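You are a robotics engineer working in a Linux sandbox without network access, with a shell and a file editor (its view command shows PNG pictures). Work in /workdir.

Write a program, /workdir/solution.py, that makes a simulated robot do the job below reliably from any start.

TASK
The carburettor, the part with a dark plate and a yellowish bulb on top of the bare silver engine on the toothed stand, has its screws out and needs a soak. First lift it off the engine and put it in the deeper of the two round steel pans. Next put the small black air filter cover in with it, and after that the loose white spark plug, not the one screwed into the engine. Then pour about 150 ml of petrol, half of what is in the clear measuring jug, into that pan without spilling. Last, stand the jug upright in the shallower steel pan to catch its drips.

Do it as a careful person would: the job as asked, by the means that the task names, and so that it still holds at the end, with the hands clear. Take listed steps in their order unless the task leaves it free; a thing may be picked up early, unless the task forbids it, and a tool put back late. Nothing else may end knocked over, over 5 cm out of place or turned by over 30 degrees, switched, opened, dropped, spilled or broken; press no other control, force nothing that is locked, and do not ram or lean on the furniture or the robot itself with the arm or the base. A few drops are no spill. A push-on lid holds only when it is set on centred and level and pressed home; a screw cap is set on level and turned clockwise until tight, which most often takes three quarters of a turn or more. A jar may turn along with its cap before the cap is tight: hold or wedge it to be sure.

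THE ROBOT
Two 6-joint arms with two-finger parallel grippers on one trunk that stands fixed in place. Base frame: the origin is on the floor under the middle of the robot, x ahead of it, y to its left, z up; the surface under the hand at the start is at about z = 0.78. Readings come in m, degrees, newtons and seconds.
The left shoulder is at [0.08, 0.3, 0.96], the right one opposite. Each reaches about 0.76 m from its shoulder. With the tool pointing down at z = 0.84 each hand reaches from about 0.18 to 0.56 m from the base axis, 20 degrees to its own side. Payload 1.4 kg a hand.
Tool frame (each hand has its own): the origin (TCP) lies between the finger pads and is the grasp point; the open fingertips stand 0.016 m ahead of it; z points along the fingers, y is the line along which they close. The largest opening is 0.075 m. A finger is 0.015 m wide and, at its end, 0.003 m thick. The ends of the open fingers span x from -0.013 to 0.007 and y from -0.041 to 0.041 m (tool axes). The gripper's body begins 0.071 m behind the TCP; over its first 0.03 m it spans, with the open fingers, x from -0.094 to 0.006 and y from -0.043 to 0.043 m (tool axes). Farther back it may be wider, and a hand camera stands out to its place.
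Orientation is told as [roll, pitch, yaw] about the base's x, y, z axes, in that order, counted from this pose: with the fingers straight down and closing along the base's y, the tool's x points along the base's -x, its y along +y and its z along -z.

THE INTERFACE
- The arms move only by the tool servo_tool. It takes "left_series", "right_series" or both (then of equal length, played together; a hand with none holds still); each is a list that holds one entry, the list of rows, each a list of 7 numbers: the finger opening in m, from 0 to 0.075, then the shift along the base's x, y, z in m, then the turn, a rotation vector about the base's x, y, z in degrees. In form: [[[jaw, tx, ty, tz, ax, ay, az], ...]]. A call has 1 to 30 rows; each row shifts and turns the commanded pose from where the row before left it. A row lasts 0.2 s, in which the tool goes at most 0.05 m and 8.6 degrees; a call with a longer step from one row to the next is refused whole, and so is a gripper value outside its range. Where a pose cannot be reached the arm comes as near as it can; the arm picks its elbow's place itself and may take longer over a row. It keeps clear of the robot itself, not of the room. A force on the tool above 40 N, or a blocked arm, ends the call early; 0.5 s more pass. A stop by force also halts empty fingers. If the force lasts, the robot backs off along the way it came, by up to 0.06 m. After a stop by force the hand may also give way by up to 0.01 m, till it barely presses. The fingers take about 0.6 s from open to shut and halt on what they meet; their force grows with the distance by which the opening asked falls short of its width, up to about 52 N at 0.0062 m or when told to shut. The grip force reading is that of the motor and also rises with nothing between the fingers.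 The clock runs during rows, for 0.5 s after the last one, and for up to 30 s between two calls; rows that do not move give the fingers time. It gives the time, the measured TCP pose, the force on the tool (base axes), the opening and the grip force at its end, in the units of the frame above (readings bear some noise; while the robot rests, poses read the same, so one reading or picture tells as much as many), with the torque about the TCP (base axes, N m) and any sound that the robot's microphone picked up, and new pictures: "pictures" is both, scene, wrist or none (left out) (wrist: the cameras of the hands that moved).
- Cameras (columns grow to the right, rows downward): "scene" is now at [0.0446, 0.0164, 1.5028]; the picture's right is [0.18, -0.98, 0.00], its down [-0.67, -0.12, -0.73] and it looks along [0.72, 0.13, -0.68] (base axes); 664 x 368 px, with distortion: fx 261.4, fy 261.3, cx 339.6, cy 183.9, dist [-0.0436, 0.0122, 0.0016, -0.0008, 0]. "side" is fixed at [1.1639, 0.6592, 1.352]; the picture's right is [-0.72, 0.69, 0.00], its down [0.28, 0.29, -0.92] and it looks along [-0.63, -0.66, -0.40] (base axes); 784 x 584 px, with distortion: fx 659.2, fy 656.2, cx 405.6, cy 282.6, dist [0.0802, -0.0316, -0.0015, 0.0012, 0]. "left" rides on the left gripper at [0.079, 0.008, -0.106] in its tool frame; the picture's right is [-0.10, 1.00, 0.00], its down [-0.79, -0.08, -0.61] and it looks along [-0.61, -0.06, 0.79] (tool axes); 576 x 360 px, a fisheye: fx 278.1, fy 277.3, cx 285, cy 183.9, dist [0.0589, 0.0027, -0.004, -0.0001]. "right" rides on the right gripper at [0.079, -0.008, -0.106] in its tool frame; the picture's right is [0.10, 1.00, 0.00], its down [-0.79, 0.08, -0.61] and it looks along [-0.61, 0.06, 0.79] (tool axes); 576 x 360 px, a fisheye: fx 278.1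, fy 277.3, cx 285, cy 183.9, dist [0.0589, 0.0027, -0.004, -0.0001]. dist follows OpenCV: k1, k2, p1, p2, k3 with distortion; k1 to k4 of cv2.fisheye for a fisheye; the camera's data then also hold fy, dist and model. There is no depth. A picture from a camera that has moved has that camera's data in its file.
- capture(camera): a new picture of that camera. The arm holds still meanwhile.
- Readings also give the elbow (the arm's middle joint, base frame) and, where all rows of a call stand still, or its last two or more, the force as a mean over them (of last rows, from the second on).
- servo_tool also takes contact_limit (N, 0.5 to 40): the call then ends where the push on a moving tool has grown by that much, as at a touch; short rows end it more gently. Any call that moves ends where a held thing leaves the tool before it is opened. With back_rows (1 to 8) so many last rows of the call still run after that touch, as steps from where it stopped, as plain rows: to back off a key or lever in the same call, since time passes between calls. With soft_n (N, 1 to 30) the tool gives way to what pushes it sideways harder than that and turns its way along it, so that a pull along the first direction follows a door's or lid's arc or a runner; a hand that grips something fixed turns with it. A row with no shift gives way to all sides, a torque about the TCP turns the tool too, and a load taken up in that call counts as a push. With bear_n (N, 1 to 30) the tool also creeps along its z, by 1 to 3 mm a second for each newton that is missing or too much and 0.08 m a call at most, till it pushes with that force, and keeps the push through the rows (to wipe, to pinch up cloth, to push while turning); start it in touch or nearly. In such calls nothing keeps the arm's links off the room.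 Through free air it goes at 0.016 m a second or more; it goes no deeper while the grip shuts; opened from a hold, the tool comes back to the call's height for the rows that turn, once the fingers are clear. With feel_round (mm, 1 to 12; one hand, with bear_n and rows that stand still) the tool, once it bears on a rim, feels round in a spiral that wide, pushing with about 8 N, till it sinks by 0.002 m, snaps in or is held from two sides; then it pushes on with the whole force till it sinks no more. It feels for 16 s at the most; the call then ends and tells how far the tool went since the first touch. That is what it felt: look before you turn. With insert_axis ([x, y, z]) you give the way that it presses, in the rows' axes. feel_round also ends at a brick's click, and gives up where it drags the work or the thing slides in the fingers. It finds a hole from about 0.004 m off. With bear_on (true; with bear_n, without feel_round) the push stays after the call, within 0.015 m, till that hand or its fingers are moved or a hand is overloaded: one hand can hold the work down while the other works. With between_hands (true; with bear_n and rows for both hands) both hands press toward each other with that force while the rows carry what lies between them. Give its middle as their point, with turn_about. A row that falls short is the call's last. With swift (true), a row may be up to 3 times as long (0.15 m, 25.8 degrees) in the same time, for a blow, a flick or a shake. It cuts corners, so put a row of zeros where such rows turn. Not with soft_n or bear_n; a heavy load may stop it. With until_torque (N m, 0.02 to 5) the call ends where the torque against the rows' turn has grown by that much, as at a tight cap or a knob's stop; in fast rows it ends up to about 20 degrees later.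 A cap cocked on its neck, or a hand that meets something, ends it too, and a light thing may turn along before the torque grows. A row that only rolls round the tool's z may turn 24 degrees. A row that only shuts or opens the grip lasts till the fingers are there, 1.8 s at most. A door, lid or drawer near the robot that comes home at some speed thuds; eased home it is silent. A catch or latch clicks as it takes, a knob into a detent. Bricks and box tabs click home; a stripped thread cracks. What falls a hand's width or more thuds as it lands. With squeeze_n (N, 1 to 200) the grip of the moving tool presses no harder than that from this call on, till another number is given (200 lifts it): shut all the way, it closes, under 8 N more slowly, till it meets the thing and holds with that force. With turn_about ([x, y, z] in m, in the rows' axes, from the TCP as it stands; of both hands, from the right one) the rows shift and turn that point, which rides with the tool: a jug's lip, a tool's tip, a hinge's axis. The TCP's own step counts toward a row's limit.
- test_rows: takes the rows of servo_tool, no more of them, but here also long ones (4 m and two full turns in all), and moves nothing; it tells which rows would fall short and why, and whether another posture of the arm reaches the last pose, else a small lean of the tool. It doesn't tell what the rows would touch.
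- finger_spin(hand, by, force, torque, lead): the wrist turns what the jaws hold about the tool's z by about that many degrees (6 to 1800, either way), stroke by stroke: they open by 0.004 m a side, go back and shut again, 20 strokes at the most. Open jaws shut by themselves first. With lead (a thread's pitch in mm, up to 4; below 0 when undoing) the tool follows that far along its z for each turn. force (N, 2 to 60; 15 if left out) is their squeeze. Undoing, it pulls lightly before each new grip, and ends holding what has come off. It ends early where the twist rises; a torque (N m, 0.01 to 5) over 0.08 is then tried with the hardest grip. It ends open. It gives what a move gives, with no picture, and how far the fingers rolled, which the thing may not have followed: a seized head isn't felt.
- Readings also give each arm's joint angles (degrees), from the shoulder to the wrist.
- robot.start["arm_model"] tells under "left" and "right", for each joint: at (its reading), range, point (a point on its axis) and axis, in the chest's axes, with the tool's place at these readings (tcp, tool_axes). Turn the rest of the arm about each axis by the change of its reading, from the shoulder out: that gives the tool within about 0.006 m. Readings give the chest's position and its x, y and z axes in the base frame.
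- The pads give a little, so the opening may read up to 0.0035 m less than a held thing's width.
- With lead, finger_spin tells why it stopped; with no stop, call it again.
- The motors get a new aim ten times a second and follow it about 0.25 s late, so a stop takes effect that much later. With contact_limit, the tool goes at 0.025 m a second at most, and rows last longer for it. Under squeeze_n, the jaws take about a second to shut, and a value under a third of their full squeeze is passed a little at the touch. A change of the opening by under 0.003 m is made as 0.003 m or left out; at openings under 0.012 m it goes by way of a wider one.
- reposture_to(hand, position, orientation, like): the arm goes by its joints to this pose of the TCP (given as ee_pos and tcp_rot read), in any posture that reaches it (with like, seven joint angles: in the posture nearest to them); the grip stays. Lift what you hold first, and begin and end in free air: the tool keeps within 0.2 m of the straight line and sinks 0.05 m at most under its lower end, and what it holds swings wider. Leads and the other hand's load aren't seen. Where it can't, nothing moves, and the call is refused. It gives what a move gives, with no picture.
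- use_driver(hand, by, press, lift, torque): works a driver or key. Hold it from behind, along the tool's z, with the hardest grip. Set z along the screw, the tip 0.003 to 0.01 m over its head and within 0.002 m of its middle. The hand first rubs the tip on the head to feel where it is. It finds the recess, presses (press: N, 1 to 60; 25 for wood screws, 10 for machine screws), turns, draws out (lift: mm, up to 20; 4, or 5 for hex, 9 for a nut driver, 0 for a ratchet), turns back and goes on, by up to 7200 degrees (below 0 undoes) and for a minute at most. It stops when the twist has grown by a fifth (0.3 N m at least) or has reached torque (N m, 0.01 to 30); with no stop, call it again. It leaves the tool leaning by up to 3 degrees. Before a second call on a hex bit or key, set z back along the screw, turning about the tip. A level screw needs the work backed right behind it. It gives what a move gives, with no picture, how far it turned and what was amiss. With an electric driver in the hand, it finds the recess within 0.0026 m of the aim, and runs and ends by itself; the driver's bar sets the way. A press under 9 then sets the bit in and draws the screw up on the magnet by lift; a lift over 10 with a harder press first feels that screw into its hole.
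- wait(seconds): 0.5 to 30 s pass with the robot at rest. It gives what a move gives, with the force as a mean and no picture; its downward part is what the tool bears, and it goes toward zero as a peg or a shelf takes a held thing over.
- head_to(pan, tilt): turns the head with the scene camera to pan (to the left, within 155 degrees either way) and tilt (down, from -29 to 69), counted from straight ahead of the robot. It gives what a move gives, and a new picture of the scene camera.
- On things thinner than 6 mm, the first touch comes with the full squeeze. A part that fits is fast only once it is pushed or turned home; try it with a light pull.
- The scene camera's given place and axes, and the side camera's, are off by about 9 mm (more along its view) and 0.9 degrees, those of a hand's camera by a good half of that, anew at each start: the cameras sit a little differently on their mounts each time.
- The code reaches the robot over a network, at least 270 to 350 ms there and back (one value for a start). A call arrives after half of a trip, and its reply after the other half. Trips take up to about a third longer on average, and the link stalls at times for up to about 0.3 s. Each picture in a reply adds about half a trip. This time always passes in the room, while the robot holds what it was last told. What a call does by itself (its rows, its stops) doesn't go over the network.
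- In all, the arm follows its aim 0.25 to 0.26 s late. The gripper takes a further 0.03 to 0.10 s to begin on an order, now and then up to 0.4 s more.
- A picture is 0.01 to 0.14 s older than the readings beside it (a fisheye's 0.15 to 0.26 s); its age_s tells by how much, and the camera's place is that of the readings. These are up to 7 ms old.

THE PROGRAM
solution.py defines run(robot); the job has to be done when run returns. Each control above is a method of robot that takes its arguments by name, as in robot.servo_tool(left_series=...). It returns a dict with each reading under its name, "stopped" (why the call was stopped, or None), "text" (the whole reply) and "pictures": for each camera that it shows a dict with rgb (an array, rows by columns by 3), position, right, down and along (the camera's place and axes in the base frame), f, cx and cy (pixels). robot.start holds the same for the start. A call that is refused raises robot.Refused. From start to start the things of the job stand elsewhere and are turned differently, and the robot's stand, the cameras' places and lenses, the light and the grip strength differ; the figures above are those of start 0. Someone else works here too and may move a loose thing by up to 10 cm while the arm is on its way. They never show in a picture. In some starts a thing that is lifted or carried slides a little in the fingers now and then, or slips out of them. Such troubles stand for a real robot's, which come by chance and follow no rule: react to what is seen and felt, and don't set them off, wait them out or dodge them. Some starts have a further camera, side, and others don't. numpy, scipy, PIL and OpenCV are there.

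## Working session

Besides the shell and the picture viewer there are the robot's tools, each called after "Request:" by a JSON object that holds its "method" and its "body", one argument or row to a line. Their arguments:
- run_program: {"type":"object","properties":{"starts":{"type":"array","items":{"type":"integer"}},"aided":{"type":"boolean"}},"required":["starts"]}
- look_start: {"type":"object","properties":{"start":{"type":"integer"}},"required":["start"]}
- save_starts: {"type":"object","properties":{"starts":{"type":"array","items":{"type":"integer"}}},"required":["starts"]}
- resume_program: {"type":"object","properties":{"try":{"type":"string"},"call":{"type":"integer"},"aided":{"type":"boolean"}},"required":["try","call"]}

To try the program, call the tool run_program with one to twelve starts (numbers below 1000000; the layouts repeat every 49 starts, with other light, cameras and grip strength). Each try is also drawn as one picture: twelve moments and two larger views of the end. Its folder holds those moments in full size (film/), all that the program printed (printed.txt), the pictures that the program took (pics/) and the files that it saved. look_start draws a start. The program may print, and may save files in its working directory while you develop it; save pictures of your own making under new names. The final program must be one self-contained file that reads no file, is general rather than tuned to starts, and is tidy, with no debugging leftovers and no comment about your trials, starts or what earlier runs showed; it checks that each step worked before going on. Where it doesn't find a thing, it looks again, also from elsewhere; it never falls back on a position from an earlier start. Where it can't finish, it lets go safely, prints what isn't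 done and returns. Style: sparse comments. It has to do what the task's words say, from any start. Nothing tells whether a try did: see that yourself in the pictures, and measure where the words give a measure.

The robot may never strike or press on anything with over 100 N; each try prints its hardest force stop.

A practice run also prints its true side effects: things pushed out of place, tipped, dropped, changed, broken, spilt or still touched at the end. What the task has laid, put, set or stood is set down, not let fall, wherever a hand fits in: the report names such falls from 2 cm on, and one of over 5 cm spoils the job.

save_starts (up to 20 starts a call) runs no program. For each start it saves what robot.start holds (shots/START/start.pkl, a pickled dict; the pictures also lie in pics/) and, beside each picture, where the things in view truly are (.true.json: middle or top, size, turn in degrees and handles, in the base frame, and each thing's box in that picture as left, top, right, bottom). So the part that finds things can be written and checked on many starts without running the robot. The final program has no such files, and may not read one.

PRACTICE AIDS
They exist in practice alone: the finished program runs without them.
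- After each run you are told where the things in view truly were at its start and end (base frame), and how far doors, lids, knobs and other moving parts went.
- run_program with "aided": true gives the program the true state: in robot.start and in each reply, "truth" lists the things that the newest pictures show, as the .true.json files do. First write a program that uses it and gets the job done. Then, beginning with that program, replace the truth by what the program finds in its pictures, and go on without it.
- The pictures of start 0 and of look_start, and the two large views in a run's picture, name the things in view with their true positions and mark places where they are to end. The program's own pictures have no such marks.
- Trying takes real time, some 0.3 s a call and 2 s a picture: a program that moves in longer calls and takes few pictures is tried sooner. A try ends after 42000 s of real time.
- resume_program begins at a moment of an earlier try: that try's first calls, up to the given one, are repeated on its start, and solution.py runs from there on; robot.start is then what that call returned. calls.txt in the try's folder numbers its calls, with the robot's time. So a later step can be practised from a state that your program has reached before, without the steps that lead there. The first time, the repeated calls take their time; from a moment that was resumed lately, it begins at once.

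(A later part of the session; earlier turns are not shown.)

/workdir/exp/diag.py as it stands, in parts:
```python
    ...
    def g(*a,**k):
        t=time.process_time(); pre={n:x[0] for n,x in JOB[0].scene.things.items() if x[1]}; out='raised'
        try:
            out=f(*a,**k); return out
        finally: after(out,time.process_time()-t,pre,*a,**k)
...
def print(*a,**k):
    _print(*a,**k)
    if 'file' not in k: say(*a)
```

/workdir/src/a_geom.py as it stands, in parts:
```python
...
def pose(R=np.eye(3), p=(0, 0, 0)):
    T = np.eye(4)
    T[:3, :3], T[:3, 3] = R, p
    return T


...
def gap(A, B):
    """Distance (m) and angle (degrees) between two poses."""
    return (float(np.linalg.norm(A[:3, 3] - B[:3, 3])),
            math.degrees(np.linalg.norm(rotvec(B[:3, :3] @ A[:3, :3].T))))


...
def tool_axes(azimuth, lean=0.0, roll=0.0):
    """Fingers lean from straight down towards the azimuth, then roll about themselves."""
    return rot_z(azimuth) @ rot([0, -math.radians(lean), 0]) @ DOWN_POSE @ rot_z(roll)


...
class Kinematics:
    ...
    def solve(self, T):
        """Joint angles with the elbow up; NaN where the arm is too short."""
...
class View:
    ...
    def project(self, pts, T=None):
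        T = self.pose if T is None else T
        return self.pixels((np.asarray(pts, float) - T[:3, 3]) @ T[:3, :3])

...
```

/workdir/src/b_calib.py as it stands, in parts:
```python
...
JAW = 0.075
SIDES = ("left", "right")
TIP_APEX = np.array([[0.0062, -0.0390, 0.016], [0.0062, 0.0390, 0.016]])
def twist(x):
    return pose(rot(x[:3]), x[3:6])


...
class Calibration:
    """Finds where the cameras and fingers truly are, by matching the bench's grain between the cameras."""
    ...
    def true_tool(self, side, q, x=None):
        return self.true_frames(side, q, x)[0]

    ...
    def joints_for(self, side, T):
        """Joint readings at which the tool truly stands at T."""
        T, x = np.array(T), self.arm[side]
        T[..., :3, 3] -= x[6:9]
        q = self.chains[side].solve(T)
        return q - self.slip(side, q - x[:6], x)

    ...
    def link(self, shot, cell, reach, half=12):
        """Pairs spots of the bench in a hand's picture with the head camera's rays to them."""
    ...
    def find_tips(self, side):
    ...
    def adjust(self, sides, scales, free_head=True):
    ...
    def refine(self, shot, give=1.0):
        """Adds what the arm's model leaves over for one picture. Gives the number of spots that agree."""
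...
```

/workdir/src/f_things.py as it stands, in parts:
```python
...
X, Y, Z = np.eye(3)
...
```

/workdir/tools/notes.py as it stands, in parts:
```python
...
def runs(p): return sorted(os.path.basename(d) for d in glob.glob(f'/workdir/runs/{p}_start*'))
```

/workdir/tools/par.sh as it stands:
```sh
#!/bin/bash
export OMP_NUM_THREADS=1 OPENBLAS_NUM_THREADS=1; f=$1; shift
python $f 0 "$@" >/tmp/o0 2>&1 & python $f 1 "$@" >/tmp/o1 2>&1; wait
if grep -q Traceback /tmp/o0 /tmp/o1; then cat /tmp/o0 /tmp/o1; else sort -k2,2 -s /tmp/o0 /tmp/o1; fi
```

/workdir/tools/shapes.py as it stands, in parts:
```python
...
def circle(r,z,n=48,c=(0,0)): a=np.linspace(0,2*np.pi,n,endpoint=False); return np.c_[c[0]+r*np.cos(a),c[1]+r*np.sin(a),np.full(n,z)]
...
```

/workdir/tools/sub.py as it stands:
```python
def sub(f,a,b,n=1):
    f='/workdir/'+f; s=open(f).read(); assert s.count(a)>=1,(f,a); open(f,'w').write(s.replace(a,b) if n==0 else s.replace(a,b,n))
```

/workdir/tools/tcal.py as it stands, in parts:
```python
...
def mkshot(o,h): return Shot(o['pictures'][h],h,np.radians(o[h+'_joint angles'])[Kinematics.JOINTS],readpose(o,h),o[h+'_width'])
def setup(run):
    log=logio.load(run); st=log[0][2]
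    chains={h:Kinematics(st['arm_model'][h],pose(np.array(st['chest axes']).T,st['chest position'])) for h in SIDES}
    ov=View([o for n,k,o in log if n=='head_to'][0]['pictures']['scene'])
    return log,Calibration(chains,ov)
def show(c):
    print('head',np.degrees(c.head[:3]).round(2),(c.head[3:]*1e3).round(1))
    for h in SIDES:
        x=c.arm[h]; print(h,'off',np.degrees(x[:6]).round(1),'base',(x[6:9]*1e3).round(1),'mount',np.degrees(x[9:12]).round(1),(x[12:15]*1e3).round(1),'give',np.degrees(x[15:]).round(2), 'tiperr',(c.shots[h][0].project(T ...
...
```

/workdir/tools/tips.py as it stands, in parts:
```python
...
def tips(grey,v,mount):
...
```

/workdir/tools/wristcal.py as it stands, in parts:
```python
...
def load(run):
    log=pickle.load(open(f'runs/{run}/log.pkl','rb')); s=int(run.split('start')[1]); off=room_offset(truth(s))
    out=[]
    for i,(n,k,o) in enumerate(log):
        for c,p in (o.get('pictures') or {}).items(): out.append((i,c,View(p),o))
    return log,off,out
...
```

View /workdir/runs/024_start228/film.png

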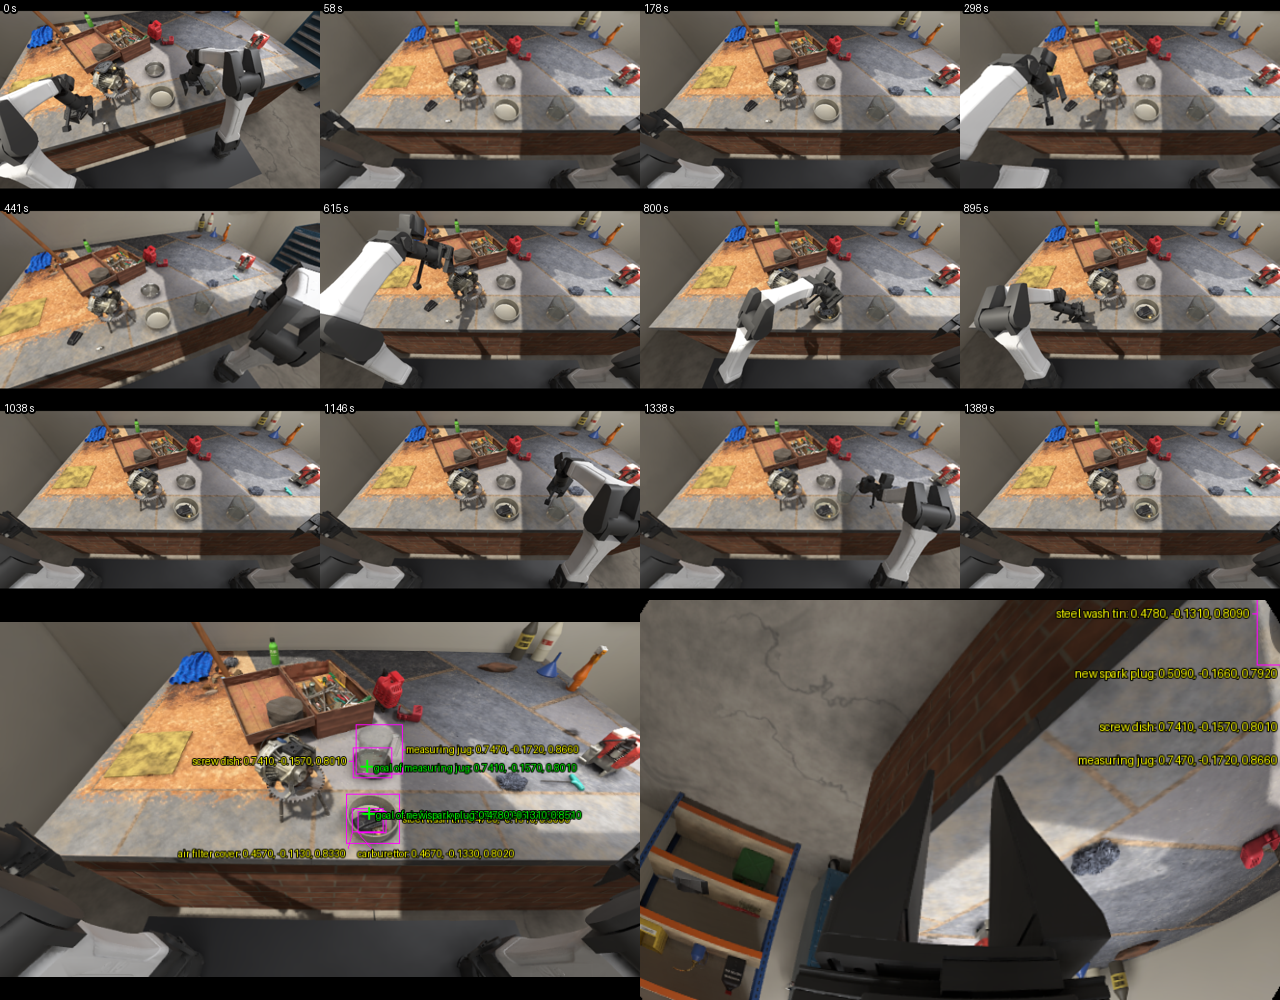

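```bash
cd /workdir; cat src/b_calib.py; cat tools/tcal.py | head -50; cat tools/data.py | head -60
```

```text
from a_geom import *
BENCH = 0.78
JAW = 0.075
SIDES = ("left", "right")
TIP_APEX = np.array([[0.0062, -0.0390, 0.016], [0.0062, 0.0390, 0.016]])


def twist(x):
    return pose(rot(x[:3]), x[3:6])


def sample(image, px, mode=cv2.INTER_LINEAR):
    px = np.asarray(px, np.float32)
    flat = px if px.ndim == 3 else px.reshape(1, -1, 2)
    out = cv2.remap(image, flat[..., 0], flat[..., 1], mode, borderMode=cv2.BORDER_REPLICATE)
    return out.reshape(px.shape[:-1] + image.shape[2:])


def texture(image, valid, fine=1.0, coarse=5.0):
    """Band-passed brightness and warmth, of equal contrast in light and shade."""
    log = np.log(image.astype(np.float32) + 12)
    w = valid.astype(np.float32)
    both = np.dstack([log.mean(2), 1.5 * (log[..., 0] - log[..., 2])]) * w[..., None]

    def blur(s):
        return cv2.GaussianBlur(both, (0, 0), s) / np.maximum(cv2.GaussianBlur(w, (0, 0), s), 1e-3)[..., None]

    band = (blur(fine) - blur(coarse)) * w[..., None]
    return band / (np.sqrt(cv2.GaussianBlur((band ** 2).sum(2), (0, 0), coarse)) + 0.01)[..., None]


def peak_offset(a, b, c):
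    return (a - c) / min(2 * (a + c - 2 * b), -1e-9)


def finger_outline(opening):
    """Points of the two fingers and of the gripper's body, in tool axes."""
    parts = []
    for s in (-1, 1):
        y = opening / 2
        parts.append([[x, s * (y + dy), z] for x, dy, z in (
            (0.007, 0, 0.016), (-0.002, 0, 0.016), (0.007, 0.003, 0.016), (-0.013, 0, 0.0), (0.007, 0.008, -0.012),
            (-0.050, 0, -0.055), (0.007, 0, -0.062), (0.007, 0.024, -0.043), (0.007, 0.027, -0.068),
            (-0.050, 0.027, -0.068), (0.007, 0.0, -0.080))])
    parts.append([[x, y, z] for x in (-0.094, 0.007) for y in (-0.043, 0, 0.043) for z in (-0.062, -0.10)])
    return [np.array(p) for p in parts]


def filled(corners):
    """Corners and points on the lines between them."""
    a, b = np.triu_indices(len(corners), 1)
    return np.vstack([corners] + [corners[a] + s * (corners[b] - corners[a]) for s in (0.2, 0.4, 0.6, 0.8)])


class Shot(View):
    """A hand camera's picture with the readings it was taken at."""

    def __init__(self, picture, side, q, read, opening):
        super().__init__(picture)
        self.side, self.q, self.read, self.opening = side, q, read, opening
        self.own = np.zeros(6)
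        self.links = None
        self.hidden = []
        self.tool = read

    def clear(self, grow=4):
        """Mask of the pixels that the gripper, and what it holds, leave free."""
        mask = self.mask.copy()
        for part in [filled(part) for part in finger_outline(self.opening)] + self.hidden:
            px = self.project(apply(self.tool, part))
            cv2.fillConvexPoly(mask, cv2.convexHull(np.round(px).astype(np.int32)), 0)
        cols, rows = np.meshgrid(np.arange(self.w), np.arange(self.h))
        mask[np.hypot(cols - self.c[0], rows - self.c[1]) > 1.14 * self.f[0]] = 0
        return cv2.erode(mask, np.ones((2 * grow + 1,) * 2, np.uint8))

    def from_tool(self):
        """The same picture, placed in the tool's axes."""
        view = copy.copy(self)
        view.pose, view.tool, view.hidden = inv(self.tool) @ self.pose, np.eye(4), []
        return view


class Calibration:
    """Finds where the cameras and fingers truly are, by matching the bench's grain between the cameras."""

    HEAD_SIGMA = np.r_[np.radians([0.5] * 3), 0.006, 0.006, 0.010]
    # joint zeros, arm foot, camera mount, give of the joints under load
    ARM_SIGMA = np.r_[np.radians([0.3, 0.4, 0.4, 3.0, 2.5, 2.0]), 0.03, 0.03, 0.03,
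                      np.radians([0.7] * 3), 0.004, 0.004, 0.005, np.radians([0.4, 0.3, 0.4])]
    OWN_SIGMA = np.r_[np.radians([0.2] * 3), [0.0007] * 3]

    def __init__(self, chains, overview):
        self.chains, self.overview = chains, overview
        self.head = np.zeros(6)
        self.arm = {s: np.zeros(len(self.ARM_SIGMA)) for s in SIDES}
        self.shots = {s: [] for s in SIDES}
        self.mount, self.tips, self.maps = {}, {}, {}

    def slip(self, side, q, x):
        """How far each joint truly stands from its reading."""
        chain = self.chains[side]
        T, points, links = chain.frames(q)
        out = links[0] @ chain.out
        slip = np.zeros(np.shape(q)) + x[:6]
        for k, arm in enumerate((0.4, 0.3, 0.2)):
            slip[..., k + 1] += x[15 + k] * ((T[..., :3, 3] - points[k + 1]) * out).sum(-1) / arm
        return slip

    def true_frames(self, side, q, x=None):
        x = self.arm[side] if x is None else x
        T, points, links = self.chains[side].frames(q + self.slip(side, q, x))
        T[..., :3, 3] += x[6:9]
        return T, [p + x[6:9] for p in points], links

    def true_tool(self, side, q, x=None):
        return self.true_frames(side, q, x)[0]

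    def tool_at(self, side, q, read):
        return self.true_tool(side, q) @ inv(self.chains[side].forward(q)) @ read

    def joints_for(self, side, T):
        """Joint readings at which the tool truly stands at T."""
        T, x = np.array(T), self.arm[side]
        T[..., :3, 3] -= x[6:9]
        q = self.chains[side].solve(T)
        return q - self.slip(side, q - x[:6], x)

    def place(self, view):
        if isinstance(view, Shot):
            self.mount.setdefault(view.side, inv(view.read) @ view.told)
            view.tool = self.tool_at(view.side, view.q, view.read) @ twist(view.own)
            view.pose = view.tool @ self.mount[view.side] @ twist(self.arm[view.side][9:15])
        else:
            view.pose = view.told @ twist(self.head)
        return view

    def bench_map(self, cell):
        if cell not in self.maps:
            xs, ys = np.arange(0.15, 1.2, cell), np.arange(-1.0, 1.0, cell)
            grid = np.dstack(np.meshgrid(xs, ys, indexing="ij") + (np.full((len(xs), len(ys)), BENCH),))
            px = self.place(self.overview).project(grid)
            valid = self.overview.inside(px)
            self.maps[cell] = grid, px, valid, texture(sample(self.overview.rgb, px, cv2.INTER_CUBIC), valid)
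        return self.maps[cell]

    def link(self, shot, cell, reach, half=12):
        """Pairs spots of the bench in a hand's picture with the head camera's rays to them."""
        grid, head_px, known, chart = self.bench_map(cell)
        self.place(shot)
        i0, j0 = np.maximum((shot.eye[:2] - 0.55 - grid[0, 0, :2]) / cell, 0).astype(int)
        box = np.s_[i0:i0 + int(1.1 / cell), j0:j0 + int(1.1 / cell)]
        grid, head_px, known, chart = grid[box], head_px[box], known[box], chart[box]
        px = shot.project(grid)
        away = np.linalg.norm(grid - shot.eye, axis=-1)
        valid = (shot.inside(px) & (away < min(0.65, 4 * (shot.eye[2] - BENCH)))
                 & (sample(shot.clear(10), px, cv2.INTER_NEAREST) > 0))
        seen = texture(sample(cv2.GaussianBlur(shot.rgb, (0, 0), 0.7), px), valid)
        whole = cv2.blur((valid & known).astype(np.float32), (2 * half + 1,) * 2) > 0.9
        r = int(reach / cell)
        m = half + r
        here, there = [], []
        for i in range(m, valid.shape[0] - m, half - 2):
            for j in range(m, valid.shape[1] - m, half - 2):
                if not whole[i, j]:
                    continue
                fit = cv2.matchTemplate(chart[i - m:i + m + 1, j - m:j + m + 1],
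                                        seen[i - half:i + half + 1, j - half:j + half + 1], cv2.TM_CCORR_NORMED)
                _, best, _, (b, a) = cv2.minMaxLoc(fit)
                if best > 0.5 and 0 < a < 2 * r and 0 < b < 2 * r:
                    here.append(px[i, j])
                    there.append([j + b - r + peak_offset(*fit[a, b - 1:b + 2]),
                                  i + a - r + peak_offset(*fit[a - 1:a + 2, b])])
        shot.links = None
        if len(here) >= 12:
            keep = np.unique(np.linspace(0, len(here) - 1, 160).astype(int))
            where = np.array(there)[keep, ::-1].T
            there = np.stack([ndimage.map_coordinates(head_px[..., k], where, order=1) for k in (0, 1)], -1)
            shot.links = self.overview.local_rays(there), np.array(here)[keep]

    def misfit(self, shot, camera, head):
        rays, px = shot.links
        rays = rays @ head[:3, :3].T
        spots = head[:3, 3] + rays * ((BENCH - head[2, 3]) / rays[:, 2:])
        return shot.project(spots, camera) - px

    def find_tips(self, side):
        shots = [s for s in self.shots[side] if s.opening > JAW - 0.001]
        grey = np.median([s.rgb.mean(2) for s in shots], 0).astype(np.float32)
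        found = []
        for x, y in shots[0].project(TIP_APEX, self.mount[side]).astype(int):
            patch = cv2.resize(grey[y - 30:y + 42, x - 36:x + 36], None, fx=4, fy=4, interpolation=cv2.INTER_CUBIC)
            dark = np.percentile(patch[-40:], 15)
            light = np.median(patch[:120])
            for _ in range(2):
                labels = ndimage.label(ndimage.binary_opening(patch < (dark + light) / 2, np.ones((5, 5))))[0]
                rows, cols = np.nonzero(labels == np.bincount(labels[-8][labels[-8] > 0], minlength=2).argmax())
                if len(rows) < 500 or rows.min() < 24:
                    return
                top = rows.min()
                col = cols[rows < top + 6].mean()
                light = np.median(patch[top - 22:top - 10, max(int(col) - 16, 0):int(col) + 16])
            found.append([x - 36 + (col + 0.5) / 4 - 0.5, y - 30 + top / 4 - 0.5])
        self.tips[side] = np.array(found)

    def adjust(self, sides, scales, free_head=True):
        shots = {s: [v for v in self.shots[s] if v.links is not None] for s in sides}
        slack = {v: inv(self.chains[s].forward(v.q)) @ v.read for s in sides for v in shots[s]}
        n = len(self.ARM_SIGMA)

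        def residuals(z, scale):
            head = self.overview.told @ twist(z[:6] * self.HEAD_SIGMA if free_head else self.head)
            out = [z]
            for k, s in enumerate(sides):
                x = z[6 + k * n:6 + (k + 1) * n] * self.ARM_SIGMA
                mount = self.mount[s] @ twist(x[9:15])
                chain = self.chains[s]
                out.append((self.true_tool(s, chain.at, x) - chain.home)[:3, 3] / 0.002)
                for v in shots[s]:
                    e = self.misfit(v, self.true_tool(s, v.q, x) @ slack[v] @ mount, head)
                    e2 = (e ** 2).sum(1, keepdims=True) / scale ** 2 + 1e-9
                    out.append((e * np.sqrt(np.log1p(e2) / e2)).ravel() * 0.4 / max(1.0, scale / 2))
                if s in self.tips:
                    out.append((self.shots[s][0].project(TIP_APEX, mount) - self.tips[s]).ravel() / 0.4)
            return np.concatenate(out)

        z = np.concatenate([self.head / self.HEAD_SIGMA] + [self.arm[s] / self.ARM_SIGMA for s in sides])
        for scale in scales:
            z = optimize.least_squares(residuals, z, args=(scale,), method="lm", max_nfev=8 * len(z), ftol=1e-4).x
        if free_head:
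            self.head = z[:6] * self.HEAD_SIGMA
            self.maps = {}
        for k, s in enumerate(sides):
            self.arm[s] = z[6 + k * n:6 + (k + 1) * n] * self.ARM_SIGMA

    def refine(self, shot, give=1.0):
        """Adds what the arm's model leaves over for one picture. Gives the number of spots that agree."""
        shot.own = np.zeros(6)
        self.place(shot)
        if shot.links is None:
            return 0
        tool, mount, head = shot.tool, inv(shot.tool) @ shot.pose, self.place(self.overview).pose

        def residuals(z, scale):
            e = self.misfit(shot, tool @ twist(z * self.OWN_SIGMA * give) @ mount, head)
            e2 = (e ** 2).sum(1, keepdims=True) / scale ** 2 + 1e-9
            return np.r_[z, (e * np.sqrt(np.log1p(e2) / e2)).ravel() * 0.7]

        z = np.zeros(6)
        for scale in (3.0, 1.0):
            z = optimize.least_squares(residuals, z, args=(scale,), method="lm").x
        shot.own = z * self.OWN_SIGMA * give
        good = int((np.linalg.norm(self.misfit(shot, self.place(shot).pose, head), axis=1) < 1.2).sum())
        if good < 15:
            shot.own = np.zeros(6)
            self.place(shot)
        return good

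    def solve(self):
        """Fits both arms and the head to the pictures so far. Gives each arm's count of well matched pictures."""
        for side in SIDES:
            for shot in self.shots[side]:
                shot.own = np.zeros(6)
                self.link(shot, 0.004, 0.07, half=10)
            self.find_tips(side)
            self.adjust([side], (25, 10, 4), free_head=False)
        for cell, reach, scales in ((0.003, 0.024, (4, 2)), (0.002, 0.010, (1.5,))):
            for side in SIDES:
                for shot in self.shots[side]:
                    self.link(shot, cell, reach)
            self.adjust(SIDES, scales)
        return {side: sum(self.refine(shot) > 40 for shot in self.shots[side]) for side in SIDES}

    def learn(self, shots):
        """Improves one arm's model with further pictures."""
        side = shots[0].side
        for shot in shots:
            self.link(shot, 0.002, 0.016)
        good = [shot for shot in shots if self.refine(shot, give=4.0) > 35]
        if good:
            self.shots[side] = self.shots[side][:6] + (self.shots[side][6:] + good)[-18:]
            self.adjust([side], (4, 1.5), free_head=False)
        for shot in shots:
            self.refine(shot)
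import logio,time
from dev import *
from b_calib import *
def readpose(o,h): return pose(Rotation.from_euler('xyz',o[h+'_tcp_rot'],degrees=True).as_matrix()@DOWN_POSE,o[h+'_ee_pos'])
def mkshot(o,h): return Shot(o['pictures'][h],h,np.radians(o[h+'_joint angles'])[Kinematics.JOINTS],readpose(o,h),o[h+'_width'])
def setup(run):
    log=logio.load(run); st=log[0][2]
    chains={h:Kinematics(st['arm_model'][h],pose(np.array(st['chest axes']).T,st['chest position'])) for h in SIDES}
    ov=View([o for n,k,o in log if n=='head_to'][0]['pictures']['scene'])
    return log,Calibration(chains,ov)
def show(c):
    print('head',np.degrees(c.head[:3]).round(2),(c.head[3:]*1e3).round(1))
    for h in SIDES:
        x=c.arm[h]; print(h,'off',np.degrees(x[:6]).round(1),'base',(x[6:9]*1e3).round(1),'mount',np.degrees(x[9:12]).round(1),(x[12:15]*1e3).round(1),'give',np.degrees(x[15:]).round(2), 'tiperr',(c.shots[h][0].project(TIP_APEX,c.mount[h]@twist(x[9:15]))-c.tips[h]).ravel().round(1) if h in c.tips else None)
if __name__=='__main__':
  for run in sys.argv[2:]:
    log,c=setup(run); N=int(sys.argv[1])
    S={h:[mkshot(o,h) for n,k,o in log[1:] if h in (o.get('pictures') or {})] for h in SIDES}
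    for h in SIDES: c.shots[h]=S[h][:N]
    t=time.time(); print(run,c.solve(),time.time()-t); show(c)
    for h in SIDES:
        E=[];G=[]
        for v in S[h][N:]:
            c.link(v,0.002,0.012); G.append(c.refine(v,3)); E.append(np.r_[np.degrees(v.own[:3]),v.own[3:]*1e3])
        if E: print(h,'held-out rms',np.sqrt(np.mean(np.square(E),0)).round(2),G)
    mont([np.where(S[h][0].clear(0)[...,None]>0,S[h][0].rgb,S[h][0].rgb//2+np.uint8([0,80,0]))[...,::-1] for h in SIDES],'v/a.png',2)
import logio,copy
from tcal import *
from f_things import *
from shapes import crop,draw,circle,loadrun
NAMES={'carb':'carburettor','cover':'air filter cover','plug':'new spark plug','tin':'steel wash tin','dish':'screw dish','jug':'measuring jug'}
View.balls=()
SHAPES={n:k.shape for n,k in KINDS.items()}
RUNS=[f'016_start{s}' for s in(0,6,8,10,11,12,13,14,15,16,18,30)]
def TP(v,n):
    t=v.truth[NAMES[n]]; T=pose(rot_z(t['yaw']),t['centre'][:2]+[t['foot_top_z'][0]])
    return T@pose(p=[-0.0155,0,0]) if n=='jug' else T
def data(run):
    f=f'/workdir/runs/{run}/views.pkl'
    if os.path.exists(f):
        c,S=pickle.load(open(f,'rb')); log=logio.load(run)
        for v in S: v.rgb=list(log[v.i][2]['pictures'].values())[0]['rgb']
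        return c,S
    log,c=setup(run); notes={i:n for n,i in pickle.load(open(f'/workdir/runs/{run}/notes.pkl','rb'))}
    S=[];T={}; last=None
    for i,(n,k,o) in enumerate(log):
        for t in o.get('truth') or []: T[t['name']]=t
        if 'left_ee_pos' in o: last=o
        if i==0 or not o.get('pictures'): continue
        h=list(o['pictures'])[0]
        if h in SIDES: v=mkshot(dict(last,pictures=o['pictures']),h); v.name=notes.get(i,'shot')
        else: v=View(o['pictures'][h]); v.name='head'
        v.truth=dict(T); v.fresh=[t['name'] for t in o.get('truth') or []]; v.i=i; v.now={k:x for k,x in last.items() if k.startswith(('left_','right_','time'))}; S.append(v)
        if v.name=='survey': c.shots[h].append(v)
    c.overview=next(v for v in S if v.name=='head'); c.solve()
    for v in S:
        if v.name=='head': c.place(v)
        elif v.name!='survey': c.link(v,0.002,0.012); v.good=c.refine(v)
    c.maps={}; keep=[v.rgb for v in S]
    for v in S: v.rgb=None
    pickle.dump((c,S),open(f,'wb'))
    for v,k in zip(S,keep): v.rgb=k
    return c,S
def bgr(v,g=0.75,flip=True):
    im=(255*(v.rgb[...,::-1]/255)**g).astype(np.uint8)
    return (im[::-1,::-1] if flip and v.fisheye else im).copy()
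if __name__=='__main__':
    for run in sys.argv[1:]:
        c,S=data(run); print(run,len(S)); show(c)
COL={0:(0,255,0),1:(255,128,0),2:(0,255,255),3:(255,0,255)}
def overlay(v,sh,T,half=None,size=380,gamma=0.65,label='',stretch=False,sp=0.002):
    im,pr=crop(v,apply(T,sh.middle),half or sh.radius*1.25,size,gamma,stretch); rows=sh.marks(apply(inv(T),v.eye),sp*sh.radius/0.05)
    for k in(1,0,2,3):
        for p in pr(apply(T,rows[rows[:,6]==k,:3])):
            x,y=np.round(p).astype(int)
            if 0<=x<size-1 and 0<=y<size-1: im[y:y+2,x:x+2]=COL[k]
    cv2.putText(im,f'{v.i} {v.name} {label}',(3,14),0,0.45,(0,255,255),1); return im
def TT(v,n):
    T=TP(v,n)
    if n=='plug': T[2,3]=v.truth[NAMES[n]]['centre'][2]; T=T@pose(rot([0,np.pi/2,0]))
    return T
def diff(T,T0,sh):
    return np.r_[(apply(T,sh.middle)-apply(T0,sh.middle))*1e3,np.degrees(rotvec(T[:3,:3]@T0[:3,:3].T))].round(1)
```

```bash
cd /workdir; cat > tools/cal2.py <<'E'
"""re-run the survey calibration of logged runs: par.sh tools/cal2.py RUNNO..."""
import sys; sys.path[:0]=['/workdir/tools','/workdir/src']
from notes import *
def survey_shots(log):
    S={h:[] for h in SIDES}; last=None; heads=0
    for i,(n,k,o) in enumerate(log):
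        if 'left_ee_pos' in o: last=o
        if n=='head_to':
            heads+=1
            if heads==2: break
        if i and n=='capture' and k['camera'] in SIDES: S[k['camera']].append(mkshot(dict(last,pictures=o['pictures']),k['camera']))
    return S
if __name__=='__main__':
  R=[r for p in sys.argv[2:] for r in (runs(p) if len(p)==3 else [p])]
  for run in R[int(sys.argv[1])::2]:
    log,c=setup(run); c.shots=survey_shots(log); t=time.time(); n=c.solve()
    for h in SIDES:
        x=c.arm[h]; z=x/c.ARM_SIGMA
        print('r',run,h[0],[c.refine(s) for s in c.shots[h]],'off',np.degrees(x[3:6]).round(1),'base',(x[6:9]*1e3).round(),'mnt',np.degrees(x[9:12]).round(1),(x[12:15]*1e3).round(),f'z {np.linalg.norm(z):.1f}','tip',(c.shots[h][0].project(TIP_APEX,c.mount[h]@twist(x[9:15]))-c.tips[h]).ravel().round(1) if h in c.tips else None,flush=True)
E
time bash tools/par.sh tools/cal2.py 024
```

```text
r 024_start197 l [156, 129, 155, 143, 132, 153, 148, 151] off [-0.5 -0.7  1.4] base [-6.  6.  2.] mnt [0.3 0.6 0.5] [-6. -2.  1.] z 2.7 tip [ 0.3 -0.1 -0.5  0.1]
r 024_start197 r [113, 131, 119, 136, 132, 129, 130, 125] off [ 4.  -1.8 -3.8] base [18. -3. -2.] mnt [-0.1 -0.2 -0.4] [ 5. -1.  2.] z 3.7 tip [ 0.4 -0.1 -0.2 -0. ]
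r 024_start226 l [153, 134, 155, 149, 140, 149, 148, 154] off [-1.7 -0.6 -1.1] base [-8.  3.  4.] mnt [ 0.1 -0.   0.2] [-2.  5.  2.] z 2.0 tip [ 0.3 -0.1 -0.4  0.1]
r 024_start226 r [125, 128, 140, 131, 119, 110, 147, 120] off [ 2.3  0.8 -0.3] base [ 9.  3. -4.] mnt [-0.1 -0.4 -0.1] [-1.  4.  5.] z 3.1 tip [ 0.3  0.  -0.3 -0. ]
r 024_start227 l [154, 133, 155, 147, 138, 152, 147, 153] off [ 2.3 -2.2 -2.8] base [ 6.  7. -3.] mnt [ 0.2  0.4 -0.3] [-0.  1.  5.] z 3.0 tip [ 0.3  0.  -0.5  0.1]
r 024_start227 r [133, 139, 135, 142, 132, 135, 142, 145] off [1.7 0.4 0.3] base [ 8.  1. -0.] mnt [-0.3  0.2  0.3] [-7.  1.  1.] z 3.1 tip [ 0.3 -0.  -0.5 -0. ]
r 024_start228 l [149, 112, 150, 121, 141, 141, 141, 139] off [-3.6  1.2 -0.3] base [-23.  -3.   7.] mnt [ 0.7  0.  -1.7] [ 9. -0. 19.] z 7.0 tip [ 1.3  0.4 -0.8 -0.1]
r 024_start228 r [130, 131, 138, 139, 125, 130, 137, 122] off [-1.2 -4.6  1.7] base [-2. -7. -4.] mnt [-0.3  0.  -0.1] [-3. -2.  9.] z 6.2 tip [ 0.1 -0.2 -0.6  0.2]
r 024_start229 l [152, 146, 154, 142, 141, 153, 152, 153] off [ 1.9 -0.5  0.3] base [6. 4. 0.] mnt [ 0.1  0.  -0.1] [-2.  2. -5.] z 2.1 tip [ 0.5 -0.  -0.5  0. ]
r 024_start229 r [124, 145, 139, 136, 131, 122, 126, 127] off [1.1 0.2 1.8] base [ 4. -1. -1.] mnt [-0.3 -0.5  0.1] [-2. -2.  8.] z 3.2 tip [ 0.2 -0.1 -0.2 -0.1]
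r 024_start230 l [153, 131, 150, 146, 141, 156, 148, 152] off [-6.9 -0.9  1.2] base [-27.   5.   8.] mnt [ 0.2  0.7 -0.6] [-4.  2. -1.] z 3.8 tip [-0.2 -0.  -0.3  0.3]
r 024_start230 r [127, 138, 141, 137, 121, 131, 139, 118] off [ 3.3  0.5 -2.8] base [14.  6. -5.] mnt [-0.6 -1.1 -0.4] [-3.  2.  8.] z 4.6 tip [ 0.3 -0.1 -0.4  0. ]
r 024_start232 l [146, 141, 151, 152, 147, 149, 147, 153] off [ 4.5 -4.5  3.6] base [16. 13. -2.] mnt [-0.3  0.4  0.2] [-6. -2.  3.] z 4.2 tip [ 0.3  0.  -0.3  0.1]
r 024_start232 r [141, 130, 145, 138, 142, 129, 144, 128] off [-0.8  0.1  2.5] base [-5.  4.  0.] mnt [-0.6 -1.  -0.2] [-3. -6. -4.] z 4.6 tip [ 0.4 -0.1 -0.6 -0. ]
r 024_start233 l [146, 134, 151, 150, 142, 149, 152, 150] off [ 2.3  0.6 -0.7] base [ 9. -0.  2.] mnt [ 0.5  0.4 -0.4] [-2. -0.  8.] z 2.5 tip [ 0.6  0.  -0.7  0.1]
r 024_start233 r [123, 138, 140, 138, 122, 131, 137, 116] off [ 3.2 -1.7  0.7] base [15. -5. -2.] mnt [-0.   0.1 -0. ] [2. 2. 9.] z 3.7 tip [ 0.2 -0.1 -0.3 -0. ]
r 024_start234 l [147, 138, 156, 141, 145, 147, 148, 141] off [ 1.2  1.5 -4. ] base [ 1. -2. -2.] mnt [0.2 0.3 0. ] [-3.  3.  5.] z 3.7 tip [ 0.3  0.1 -0.5  0.1]
r 024_start234 r [133, 145, 131, 146, 125, 119, 142, 126] off [ 1.9 -0.2 -1. ] base [ 7. -1. -1.] mnt [-0.8 -0.9 -0.2] [-5. -3.  4.] z 3.8 tip [ 0.2 -0.1 -0.3  0. ]
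r 024_start235 l [151, 136, 156, 145, 137, 136, 142, 143] off [ 1.3 -0.8  2.7] base [-1.  6. -0.] mnt [-0.3  0.1  0.5] [-3.  2. -2.] z 2.9 tip [ 0.4 -0.1 -0.6  0.3]
r 024_start235 r [114, 121, 120, 108, 115, 106, 136, 99] off [ 3.8 -2.7 -0.2] base [17. -5. -3.] mnt [-0.9 -0.9 -0.1] [-2.  1.  4.] z 4.7 tip [ 0.3  0.  -0.2 -0.1]
real	1m5.901s
user	2m7.837s
sys	0m0.591s
```

```bash
cd /workdir; cat > /tmp/t4.py <<'E'
import sys; sys.path[:0]=['/workdir/tools','/workdir/src']
from cal2 import *
log,c=setup('024_start228'); c.shots=survey_shots(log); c.solve(); show(c)
rows=[]
for h in SIDES:
    S=c.shots[h]; med=np.median([s.rgb for s in S],0).astype(np.uint8); ims=[]
    print([s.opening for s in S])
    for (x,y),t in zip(S[0].project(TIP_APEX,c.mount[h]).astype(int),c.tips[h]):
        im=cv2.resize(med[y-40:y+50,x-45:x+45],None,fx=4,fy=4,interpolation=cv2.INTER_CUBIC)[...,::-1].copy()
        cv2.circle(im,(int((t[0]-x+45.5)*4),int((t[1]-y+40.5)*4)),3,(0,0,255),-1); cv2.circle(im,(182,162),3,(0,255,0),-1); ims.append(im)
    rows.append(np.hstack(ims+[med[...,::-1]]))
cv2.imwrite('/workdir/v/m.png',np.vstack(rows))
log,c=setup('024_start228'); c.shots=survey_shots(log); c.find_tips=lambda s:None; c.solve(); show(c); print([[c.refine(s) for s in c.shots[h]] for h in SIDES])
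E
python /tmp/t4.py
```

```text
head [-0.23 -0.61 -0.48] [-3.2  4.5 10.4]
left off [ 0.2 -0.9 -0.3 -3.6  1.2 -0.3] base [-23.2  -3.2   7.5] mount [ 0.7  0.  -1.7] [ 8.9 -0.1 18.8] give [0.16 0.3  1.47] tiperr [ 1.3  0.4 -0.8 -0.1]
right off [-1.3 -1.1 -0.  -1.2 -4.6  1.7] base [-2.2 -6.5 -4. ] mount [-0.3  0.  -0.1] [-3.  -1.7  9.1] give [-0.34 -0.01  0.62] tiperr [ 0.1 -0.2 -0.6  0.2]
[0.0751, 0.0751, 0.0751, 0.0751, 0.0751, 0.0751, 0.0751, 0.0751]
[0.0751, 0.0751, 0.0751, 0.0751, 0.0751, 0.0751, 0.0751, 0.0751]
head [-0.16 -0.76 -0.67] [-0.3  8.2  2.4]
left off [ 0.1 -0.2  0.2 -3.2  0.9  1.2] base [-15.4   2.7   3.1] mount [-0.2 -0.2 -0.2] [ 5.8  0.3 -0.6] give [ 0.15  0.02 -0.22] tiperr None
right off [-1.  -0.6  0.4 -1.8 -4.7  1.7] base [ -3.  -12.3  -3.6] mount [-0.4 -0.2 -0.2] [-0.2  0.7  1.8] give [-0.44  0.05 -0.11] tiperr None
[[142, 132, 157, 146, 137, 144, 147, 141], [132, 134, 148, 135, 129, 125, 138, 122]]
```

View /workdir/v/m.png

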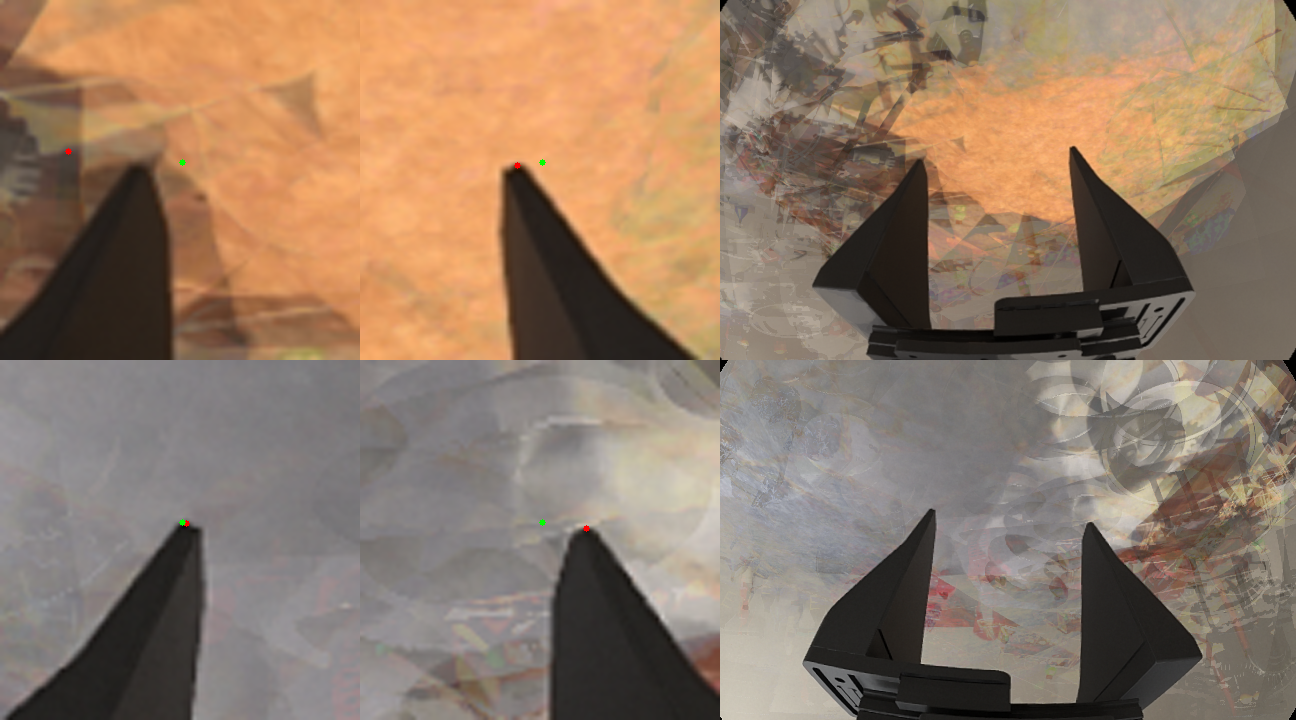

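```bash
cd /workdir; ls runs/*/log.pkl | sed 's/runs\///; s/_start.*//' | sort | uniq -c; cat > tools/tipset.py <<'E'
"""tip-free calibration + grey stacks of the survey shots -> old/tips_*.pkl"""
import sys; sys.path[:0]=['/workdir/tools','/workdir/src']
from cal2 import *
R=[r for p in sys.argv[2:] for r in runs(p)]
for run in R[int(sys.argv[1])::2]:
    try: log,c=setup(run); c.shots=survey_shots(log)
    except Exception as e: print('r',run,'skip',type(e).__name__); continue
    c.find_tips=lambda s:None; c.solve(); out={}
    for h in SIDES:
        S=c.shots[h]; v=copy.copy(S[0]); v.rgb=v.mask=v.links=None
        out[h]=dict(grey=np.array([s.rgb[90:230].mean(2) for s in S]).round().astype(np.uint8),view=v,mount=c.mount[h],x=c.arm[h],head=c.head)
    pickle.dump(out,open(f'/workdir/old/tips_{run}.pkl','wb'))
E
time bash tools/par.sh tools/tipset.py 017 018 019 020 023 024; ls old/tips_* | wc -l
```

```text
      1 003
      2 004
      1 005
      3 006
      1 007
      1 010
      1 011
      1 012
      1 014
      1 015
     12 016
      3 017
      8 018
     10 019
     10 020
     10 023
     10 024
51
real	5m10.753s
user	10m4.795s
sys	0m1.990s
```

```bash
cd /workdir; cat > tools/tiptest.py <<'E'
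import sys; sys.path[:0]=['/workdir/tools','/workdir/src']
from notes import *
def old(grey,x,y):
    patch = cv2.resize(grey[y - 30:y + 42, x - 36:x + 36], None, fx=4, fy=4, interpolation=cv2.INTER_CUBIC)
    dark = np.percentile(patch[-40:], 15); light = np.median(patch[:120])
    for _ in range(2):
        labels = ndimage.label(ndimage.binary_opening(patch < (dark + light) / 2, np.ones((5, 5))))[0]
        rows, cols = np.nonzero(labels == np.bincount(labels[-8][labels[-8] > 0], minlength=2).argmax())
        if len(rows) < 500 or rows.min() < 24: return [np.nan]*2
        top = rows.min(); col = cols[rows < top + 6].mean()
        light = np.median(patch[top - 22:top - 10, max(int(col) - 16, 0):int(col) + 16])
    return [x - 36 + (col + 0.5) / 4 - 0.5, y - 30 + top / 4 - 0.5]
D=[(f[-17:-4].strip('_s'),h,d) for f in sorted(glob.glob('/workdir/old/tips_*')) for h,d in pickle.load(open(f,'rb')).items()]
if __name__=='__main__':
  for side in SIDES:
    A=[];X=[]
    for run,h,d in D:
        if h!=side: continue
        nom=d['view'].project(TIP_APEX,d['mount']); pred=d['view'].project(TIP_APEX,d['mount']@twist(d['x'][9:15]))
        out=[np.array([old(np.percentile(d['grey'],p,axis=0).astype(np.float32),x,y-90) for x,y in nom.astype(int)])+(0,90)-pred for p in (50,85)]
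        A.append(np.r_[out[0].ravel(),out[1].ravel(),(nom-pred).ravel()]); X.append(np.r_[np.degrees(d['x'][9:12]),d['x'][12:15]*1e3,np.degrees(d['head'][:3]),d['head'][3:]*1e3])
        if not np.abs(out[0]-out[1]).max()<1.2 or not np.abs(out[1]).max()<5: print(run,h,out[0].ravel().round(1),out[1].ravel().round(1))
    print(side,'mean',np.nanmean(A,0).round(1),'\n sd',np.nanstd(A,0).round(1),'\n mount/head mean',np.mean(X,0).round(1),'sd',np.std(X,0).round(1))
E
python tools/tiptest.py
```

```text
ps_017_start2 left [-1.6  2.3  6.7  4.6] [-1.6  2.3  6.6  4.6]
ps_017_start9 left [-0.3 -2.4  5.4 -2.7] [ 0.4 -2.4  5.4 -2.7]
018_start21 left [0.7 3.4 6.  4.1] [0.7 3.4 6.  4.1]
018_start28 left [-0.   0.6  5.7  1.1] [-0.1  0.6  5.7  1.1]
019_start28 left [-0.1  0.5  5.1  0.7] [-0.1  0.5  5.1  0.7]
019_start35 left [-0.9  1.9  7.3  2.7] [-1.   1.9  7.3  2.7]
020_start56 left [-1.2  2.1  5.2  1.6] [-1.1  2.1  5.1  1.6]
023_start104 left [0.7 2.8 6.  3.8] [0.7 2.8 5.9 3.8]
023_start127 left [-1.9  3.1  6.2  2.9] [-1.9  3.1  6.3  2.9]
024_start197 left [-1.1  2.5  6.2  2.4] [-1.1  2.5  6.2  2.4]
024_start227 left [-0.1  1.2  6.8  2.4] [-0.1  1.2  6.8  2.2]
024_start228 left [-19.9  -1.2   3.6   1.5] [-2.5  1.8  3.7  1.5]
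024_start230 left [ 5.7 -4.2  5.2 -3.5] [ 5.8 -4.2  5.3 -3.8]
024_start233 left [-0.8  1.2  6.3  2.3] [-0.7  1.2  6.3  2. ]
024_start234 left [ 0.7 -2.3  6.1 -0.7] [ 0.8 -2.3  6.2 -0.7]
024_start235 left [-1.   1.8  6.2  0.6] [-1.   1.8  6.2  0.3]
left mean [-1.1  1.   3.9  1.3 -0.7  1.   3.9  1.2 -0.6 -0.1  2.8  0.2] 
 sd [3.  1.7 1.7 1.5 1.5 1.7 1.7 1.5 6.  5.2 6.9 5.5] 
 mount/head mean [-0.1 -0.   0.2  0.6  0.2 -3.4  0.2  0.2 -0.3  1.6  2.8 -5.6] sd [0.3 0.3 0.3 3.  2.7 5.4 0.5 0.6 0.5 4.5 3.9 8.9]
019_start18 right [-2.7  5.1  3.8  5.6] [-2.7  5.1  3.8  5.6]
019_start23 right [-5.   6.   1.8  4.4] [-5.   6.   1.6  4.4]
019_start26 right [-5.3  2.9  1.1  2.9] [-5.2  2.9  0.9  2.9]
020_start53 right [-3.4  4.7  3.8  5.3] [-3.4  4.7  3.9  5.3]
020_start57 right [-6.3  5.9  1.3  4. ] [-6.3  5.9  1.4  4. ]
020_start76 right [-5.4  5.3  1.8  3.9] [-5.4  5.3  1.8  3.9]
020_start80 right [-5.7  4.3  3.2  3.4] [-5.7  4.3  3.1  3.2]
020_start81 right [-1.8  4.2  5.2  3.2] [-1.7  4.2  5.1  3.2]
023_start108 right [-7.1  4.2 -0.6  2.4] [-7.1  4.2 -0.6  2.7]
023_start112 right [-4.3  3.8  4.4  5.5] [-4.3  3.8  4.5  5.2]
023_start115 right [-2.3  5.5  4.9  5.3] [-2.3  5.2  4.7  5.3]
023_start119 right [-4.5  5.5  3.7  5.8] [-4.5  5.5  3.9  5.5]
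024_start197 right [-6.   4.   0.7  3.1] [-6.   4.   0.8  3.1]
024_start228 right [0.  3.6 8.5 3.7] [-0.   3.6  8.5  4. ]
024_start229 right [-3.9  6.5  2.7  6.4] [-3.7  6.5  2.7  6.4]
024_start232 right [-3.5  5.5  4.5  5.9] [-3.6  5.2  4.3  5.9]
024_start234 right [-3.6  5.9  3.4  5.4] [-3.6  5.9  3.4  5.1]
024_start235 right [-5.7  3.1  1.8  2.9] [-5.8  3.1  2.1  2.9]
right mean [-3.8  4.1  2.7  3.8 -3.8  4.   2.7  3.8 -2.9  6.9  2.   6.4] 
 sd [1.3 1.  1.6 1.1 1.3 1.1 1.6 1.1 7.2 4.9 7.2 4.8] 
 mount/head mean [-0.4  0.  -0.3 -0.1  3.1 -4.9  0.2  0.2 -0.3  1.6  2.8 -5.6] sd [0.3 0.4 0.3 3.2 2.5 5.2 0.5 0.6 0.5 4.5 3.9 8.9]
```

```bash
cd /workdir; cp src/b_calib.py /tmp/b_old.py; python - <<'E'
import sys; sys.path[:0]=['/workdir/tools']
from sub import sub
sub('src/b_calib.py','''        shots = [s for s in self.shots[side] if s.opening > JAW - 0.001]
        grey = np.median([s.rgb.mean(2) for s in shots], 0).astype(np.float32)
        found = []
        for x, y in shots[0].project(TIP_APEX, self.mount[side]).astype(int):
''','''        """Finds the open fingers' dark tips against the lightest of what has passed behind them."""
        shots = self.shots[side]
        grey = np.percentile([s.rgb.mean(2) for s in shots], 85, axis=0).astype(np.float32)
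        expected, found = shots[0].project(TIP_APEX, self.mount[side] @ twist(self.arm[side][9:15])), []
        for x, y in expected.astype(int):
''')
sub('src/b_calib.py','''        self.tips[side] = np.array(found)
''','''        if np.abs(found - expected).max() < 12:
            self.tips[side] = np.array(found)
''')
sub('src/b_calib.py','''            self.find_tips(side)
            self.adjust([side], (25, 10, 4), free_head=False)
        for cell, reach, scales in ((0.003, 0.024, (4, 2)), (0.002, 0.010, (1.5,))):
            for side in SIDES:
                for shot in self.shots[side]:
                    self.link(shot, cell, reach)
            self.adjust(SIDES, scales)
''','''            self.adjust([side], (25, 10, 4), free_head=False)
        self.relink(0.003, 0.024, (4, 2))
        for side in SIDES:
            self.find_tips(side)
        self.relink(0.002, 0.010, (3, 1.5))
''')
sub('src/b_calib.py','''    def solve(self):''','''    def relink(self, cell, reach, scales):
        for shot in itertools.chain(*self.shots.values()):
            self.link(shot, cell, reach)
        self.adjust(SIDES, scales)

    def solve(self):''')
E
grep -n "opening\|grip(" src/h_job.py | head -5
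cat > /tmp/t5.py <<'E'
import sys; sys.path[:0]=['/workdir/tools','/workdir/src','/tmp']
from cal2 import *
import b_old
R=[r for p in sys.argv[2:] for r in runs(p)]
for run in R[int(sys.argv[1])::2]:
    log,c=setup(run); c.shots=survey_shots(log); c.solve()
    d=Calibration(c.chains,copy.copy(c.overview)); d.shots=survey_shots(log)
    d.find_tips=lambda s:b_old.Calibration.find_tips(d,s); b_old.Calibration.solve(d)
    o=[]
    for h in SIDES:
        T=pose(tool_axes(0,35),(0.42,0.25 if h=='left' else -0.3,0.82)); q=c.joints_for(h,T); g=gap(c.true_tool(h,q),d.true_tool(h,q))
        o.append(f"{h[0]} {'T' if h in c.tips else '-'} {g[0]*1e3:.1f}mm {g[1]:.2f} z{np.linalg.norm(c.arm[h]/c.ARM_SIGMA):.1f}")
    print('r',run,*o,flush=True)
E
time bash tools/par.sh /tmp/t5.py 023 024
```

```text
164:    def take(self, arm, name, grasp, width, opening, stops=(0.09, 0.045), lift=0.05):
168:        arm.grip(opening)
187:        opening = arm.jaw
190:                arm.grip(opening)
195:            arm.grip(0)
r 023_start104 l T 0.0mm 0.02 z3.1 r T 0.4mm 0.21 z4.5
r 023_start108 l T 0.2mm 0.08 z3.3 r T 0.2mm 0.09 z3.8
r 023_start111 l T 0.2mm 0.03 z1.8 r T 0.2mm 0.10 z4.7
r 023_start112 l T 0.2mm 0.07 z2.8 r T 0.1mm 0.09 z3.3
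r 023_start113 l T 0.2mm 0.03 z2.6 r T 0.1mm 0.03 z5.6
r 023_start114 l T 0.0mm 0.01 z4.2 r T 0.3mm 0.02 z2.5
r 023_start115 l T 0.1mm 0.02 z3.5 r T 0.0mm 0.11 z4.3
r 023_start116 l T 0.1mm 0.02 z1.9 r T 0.1mm 0.10 z4.9
r 023_start119 l T 0.2mm 0.19 z3.0 r T 0.1mm 0.10 z4.9
r 023_start127 l T 0.1mm 0.03 z2.9 r T 0.4mm 0.06 z4.1
r 024_start197 l T 0.2mm 0.03 z2.7 r T 0.2mm 0.01 z3.8
r 024_start226 l T 0.1mm 0.03 z2.0 r T 0.1mm 0.06 z3.1
r 024_start227 l T 0.1mm 0.05 z3.0 r T 0.1mm 0.01 z3.1
r 024_start228 l T 8.7mm 1.58 z2.5 r T 3.0mm 0.19 z5.8
r 024_start229 l T 0.1mm 0.02 z2.1 r T 0.1mm 0.07 z3.2
r 024_start230 l T 0.3mm 0.07 z3.8 r T 0.1mm 0.01 z4.5
r 024_start232 l T 0.1mm 0.03 z4.2 r T 0.2mm 0.09 z4.5
r 024_start233 l T 0.2mm 0.08 z2.4 r T 0.1mm 0.08 z3.6
r 024_start234 l T 0.1mm 0.02 z3.7 r T 0.3mm 0.06 z3.9
r 024_start235 l T 0.2mm 0.08 z2.9 r T 0.2mm 0.08 z4.7
real	4m4.216s
user	8m2.164s
sys	0m0.861s
```

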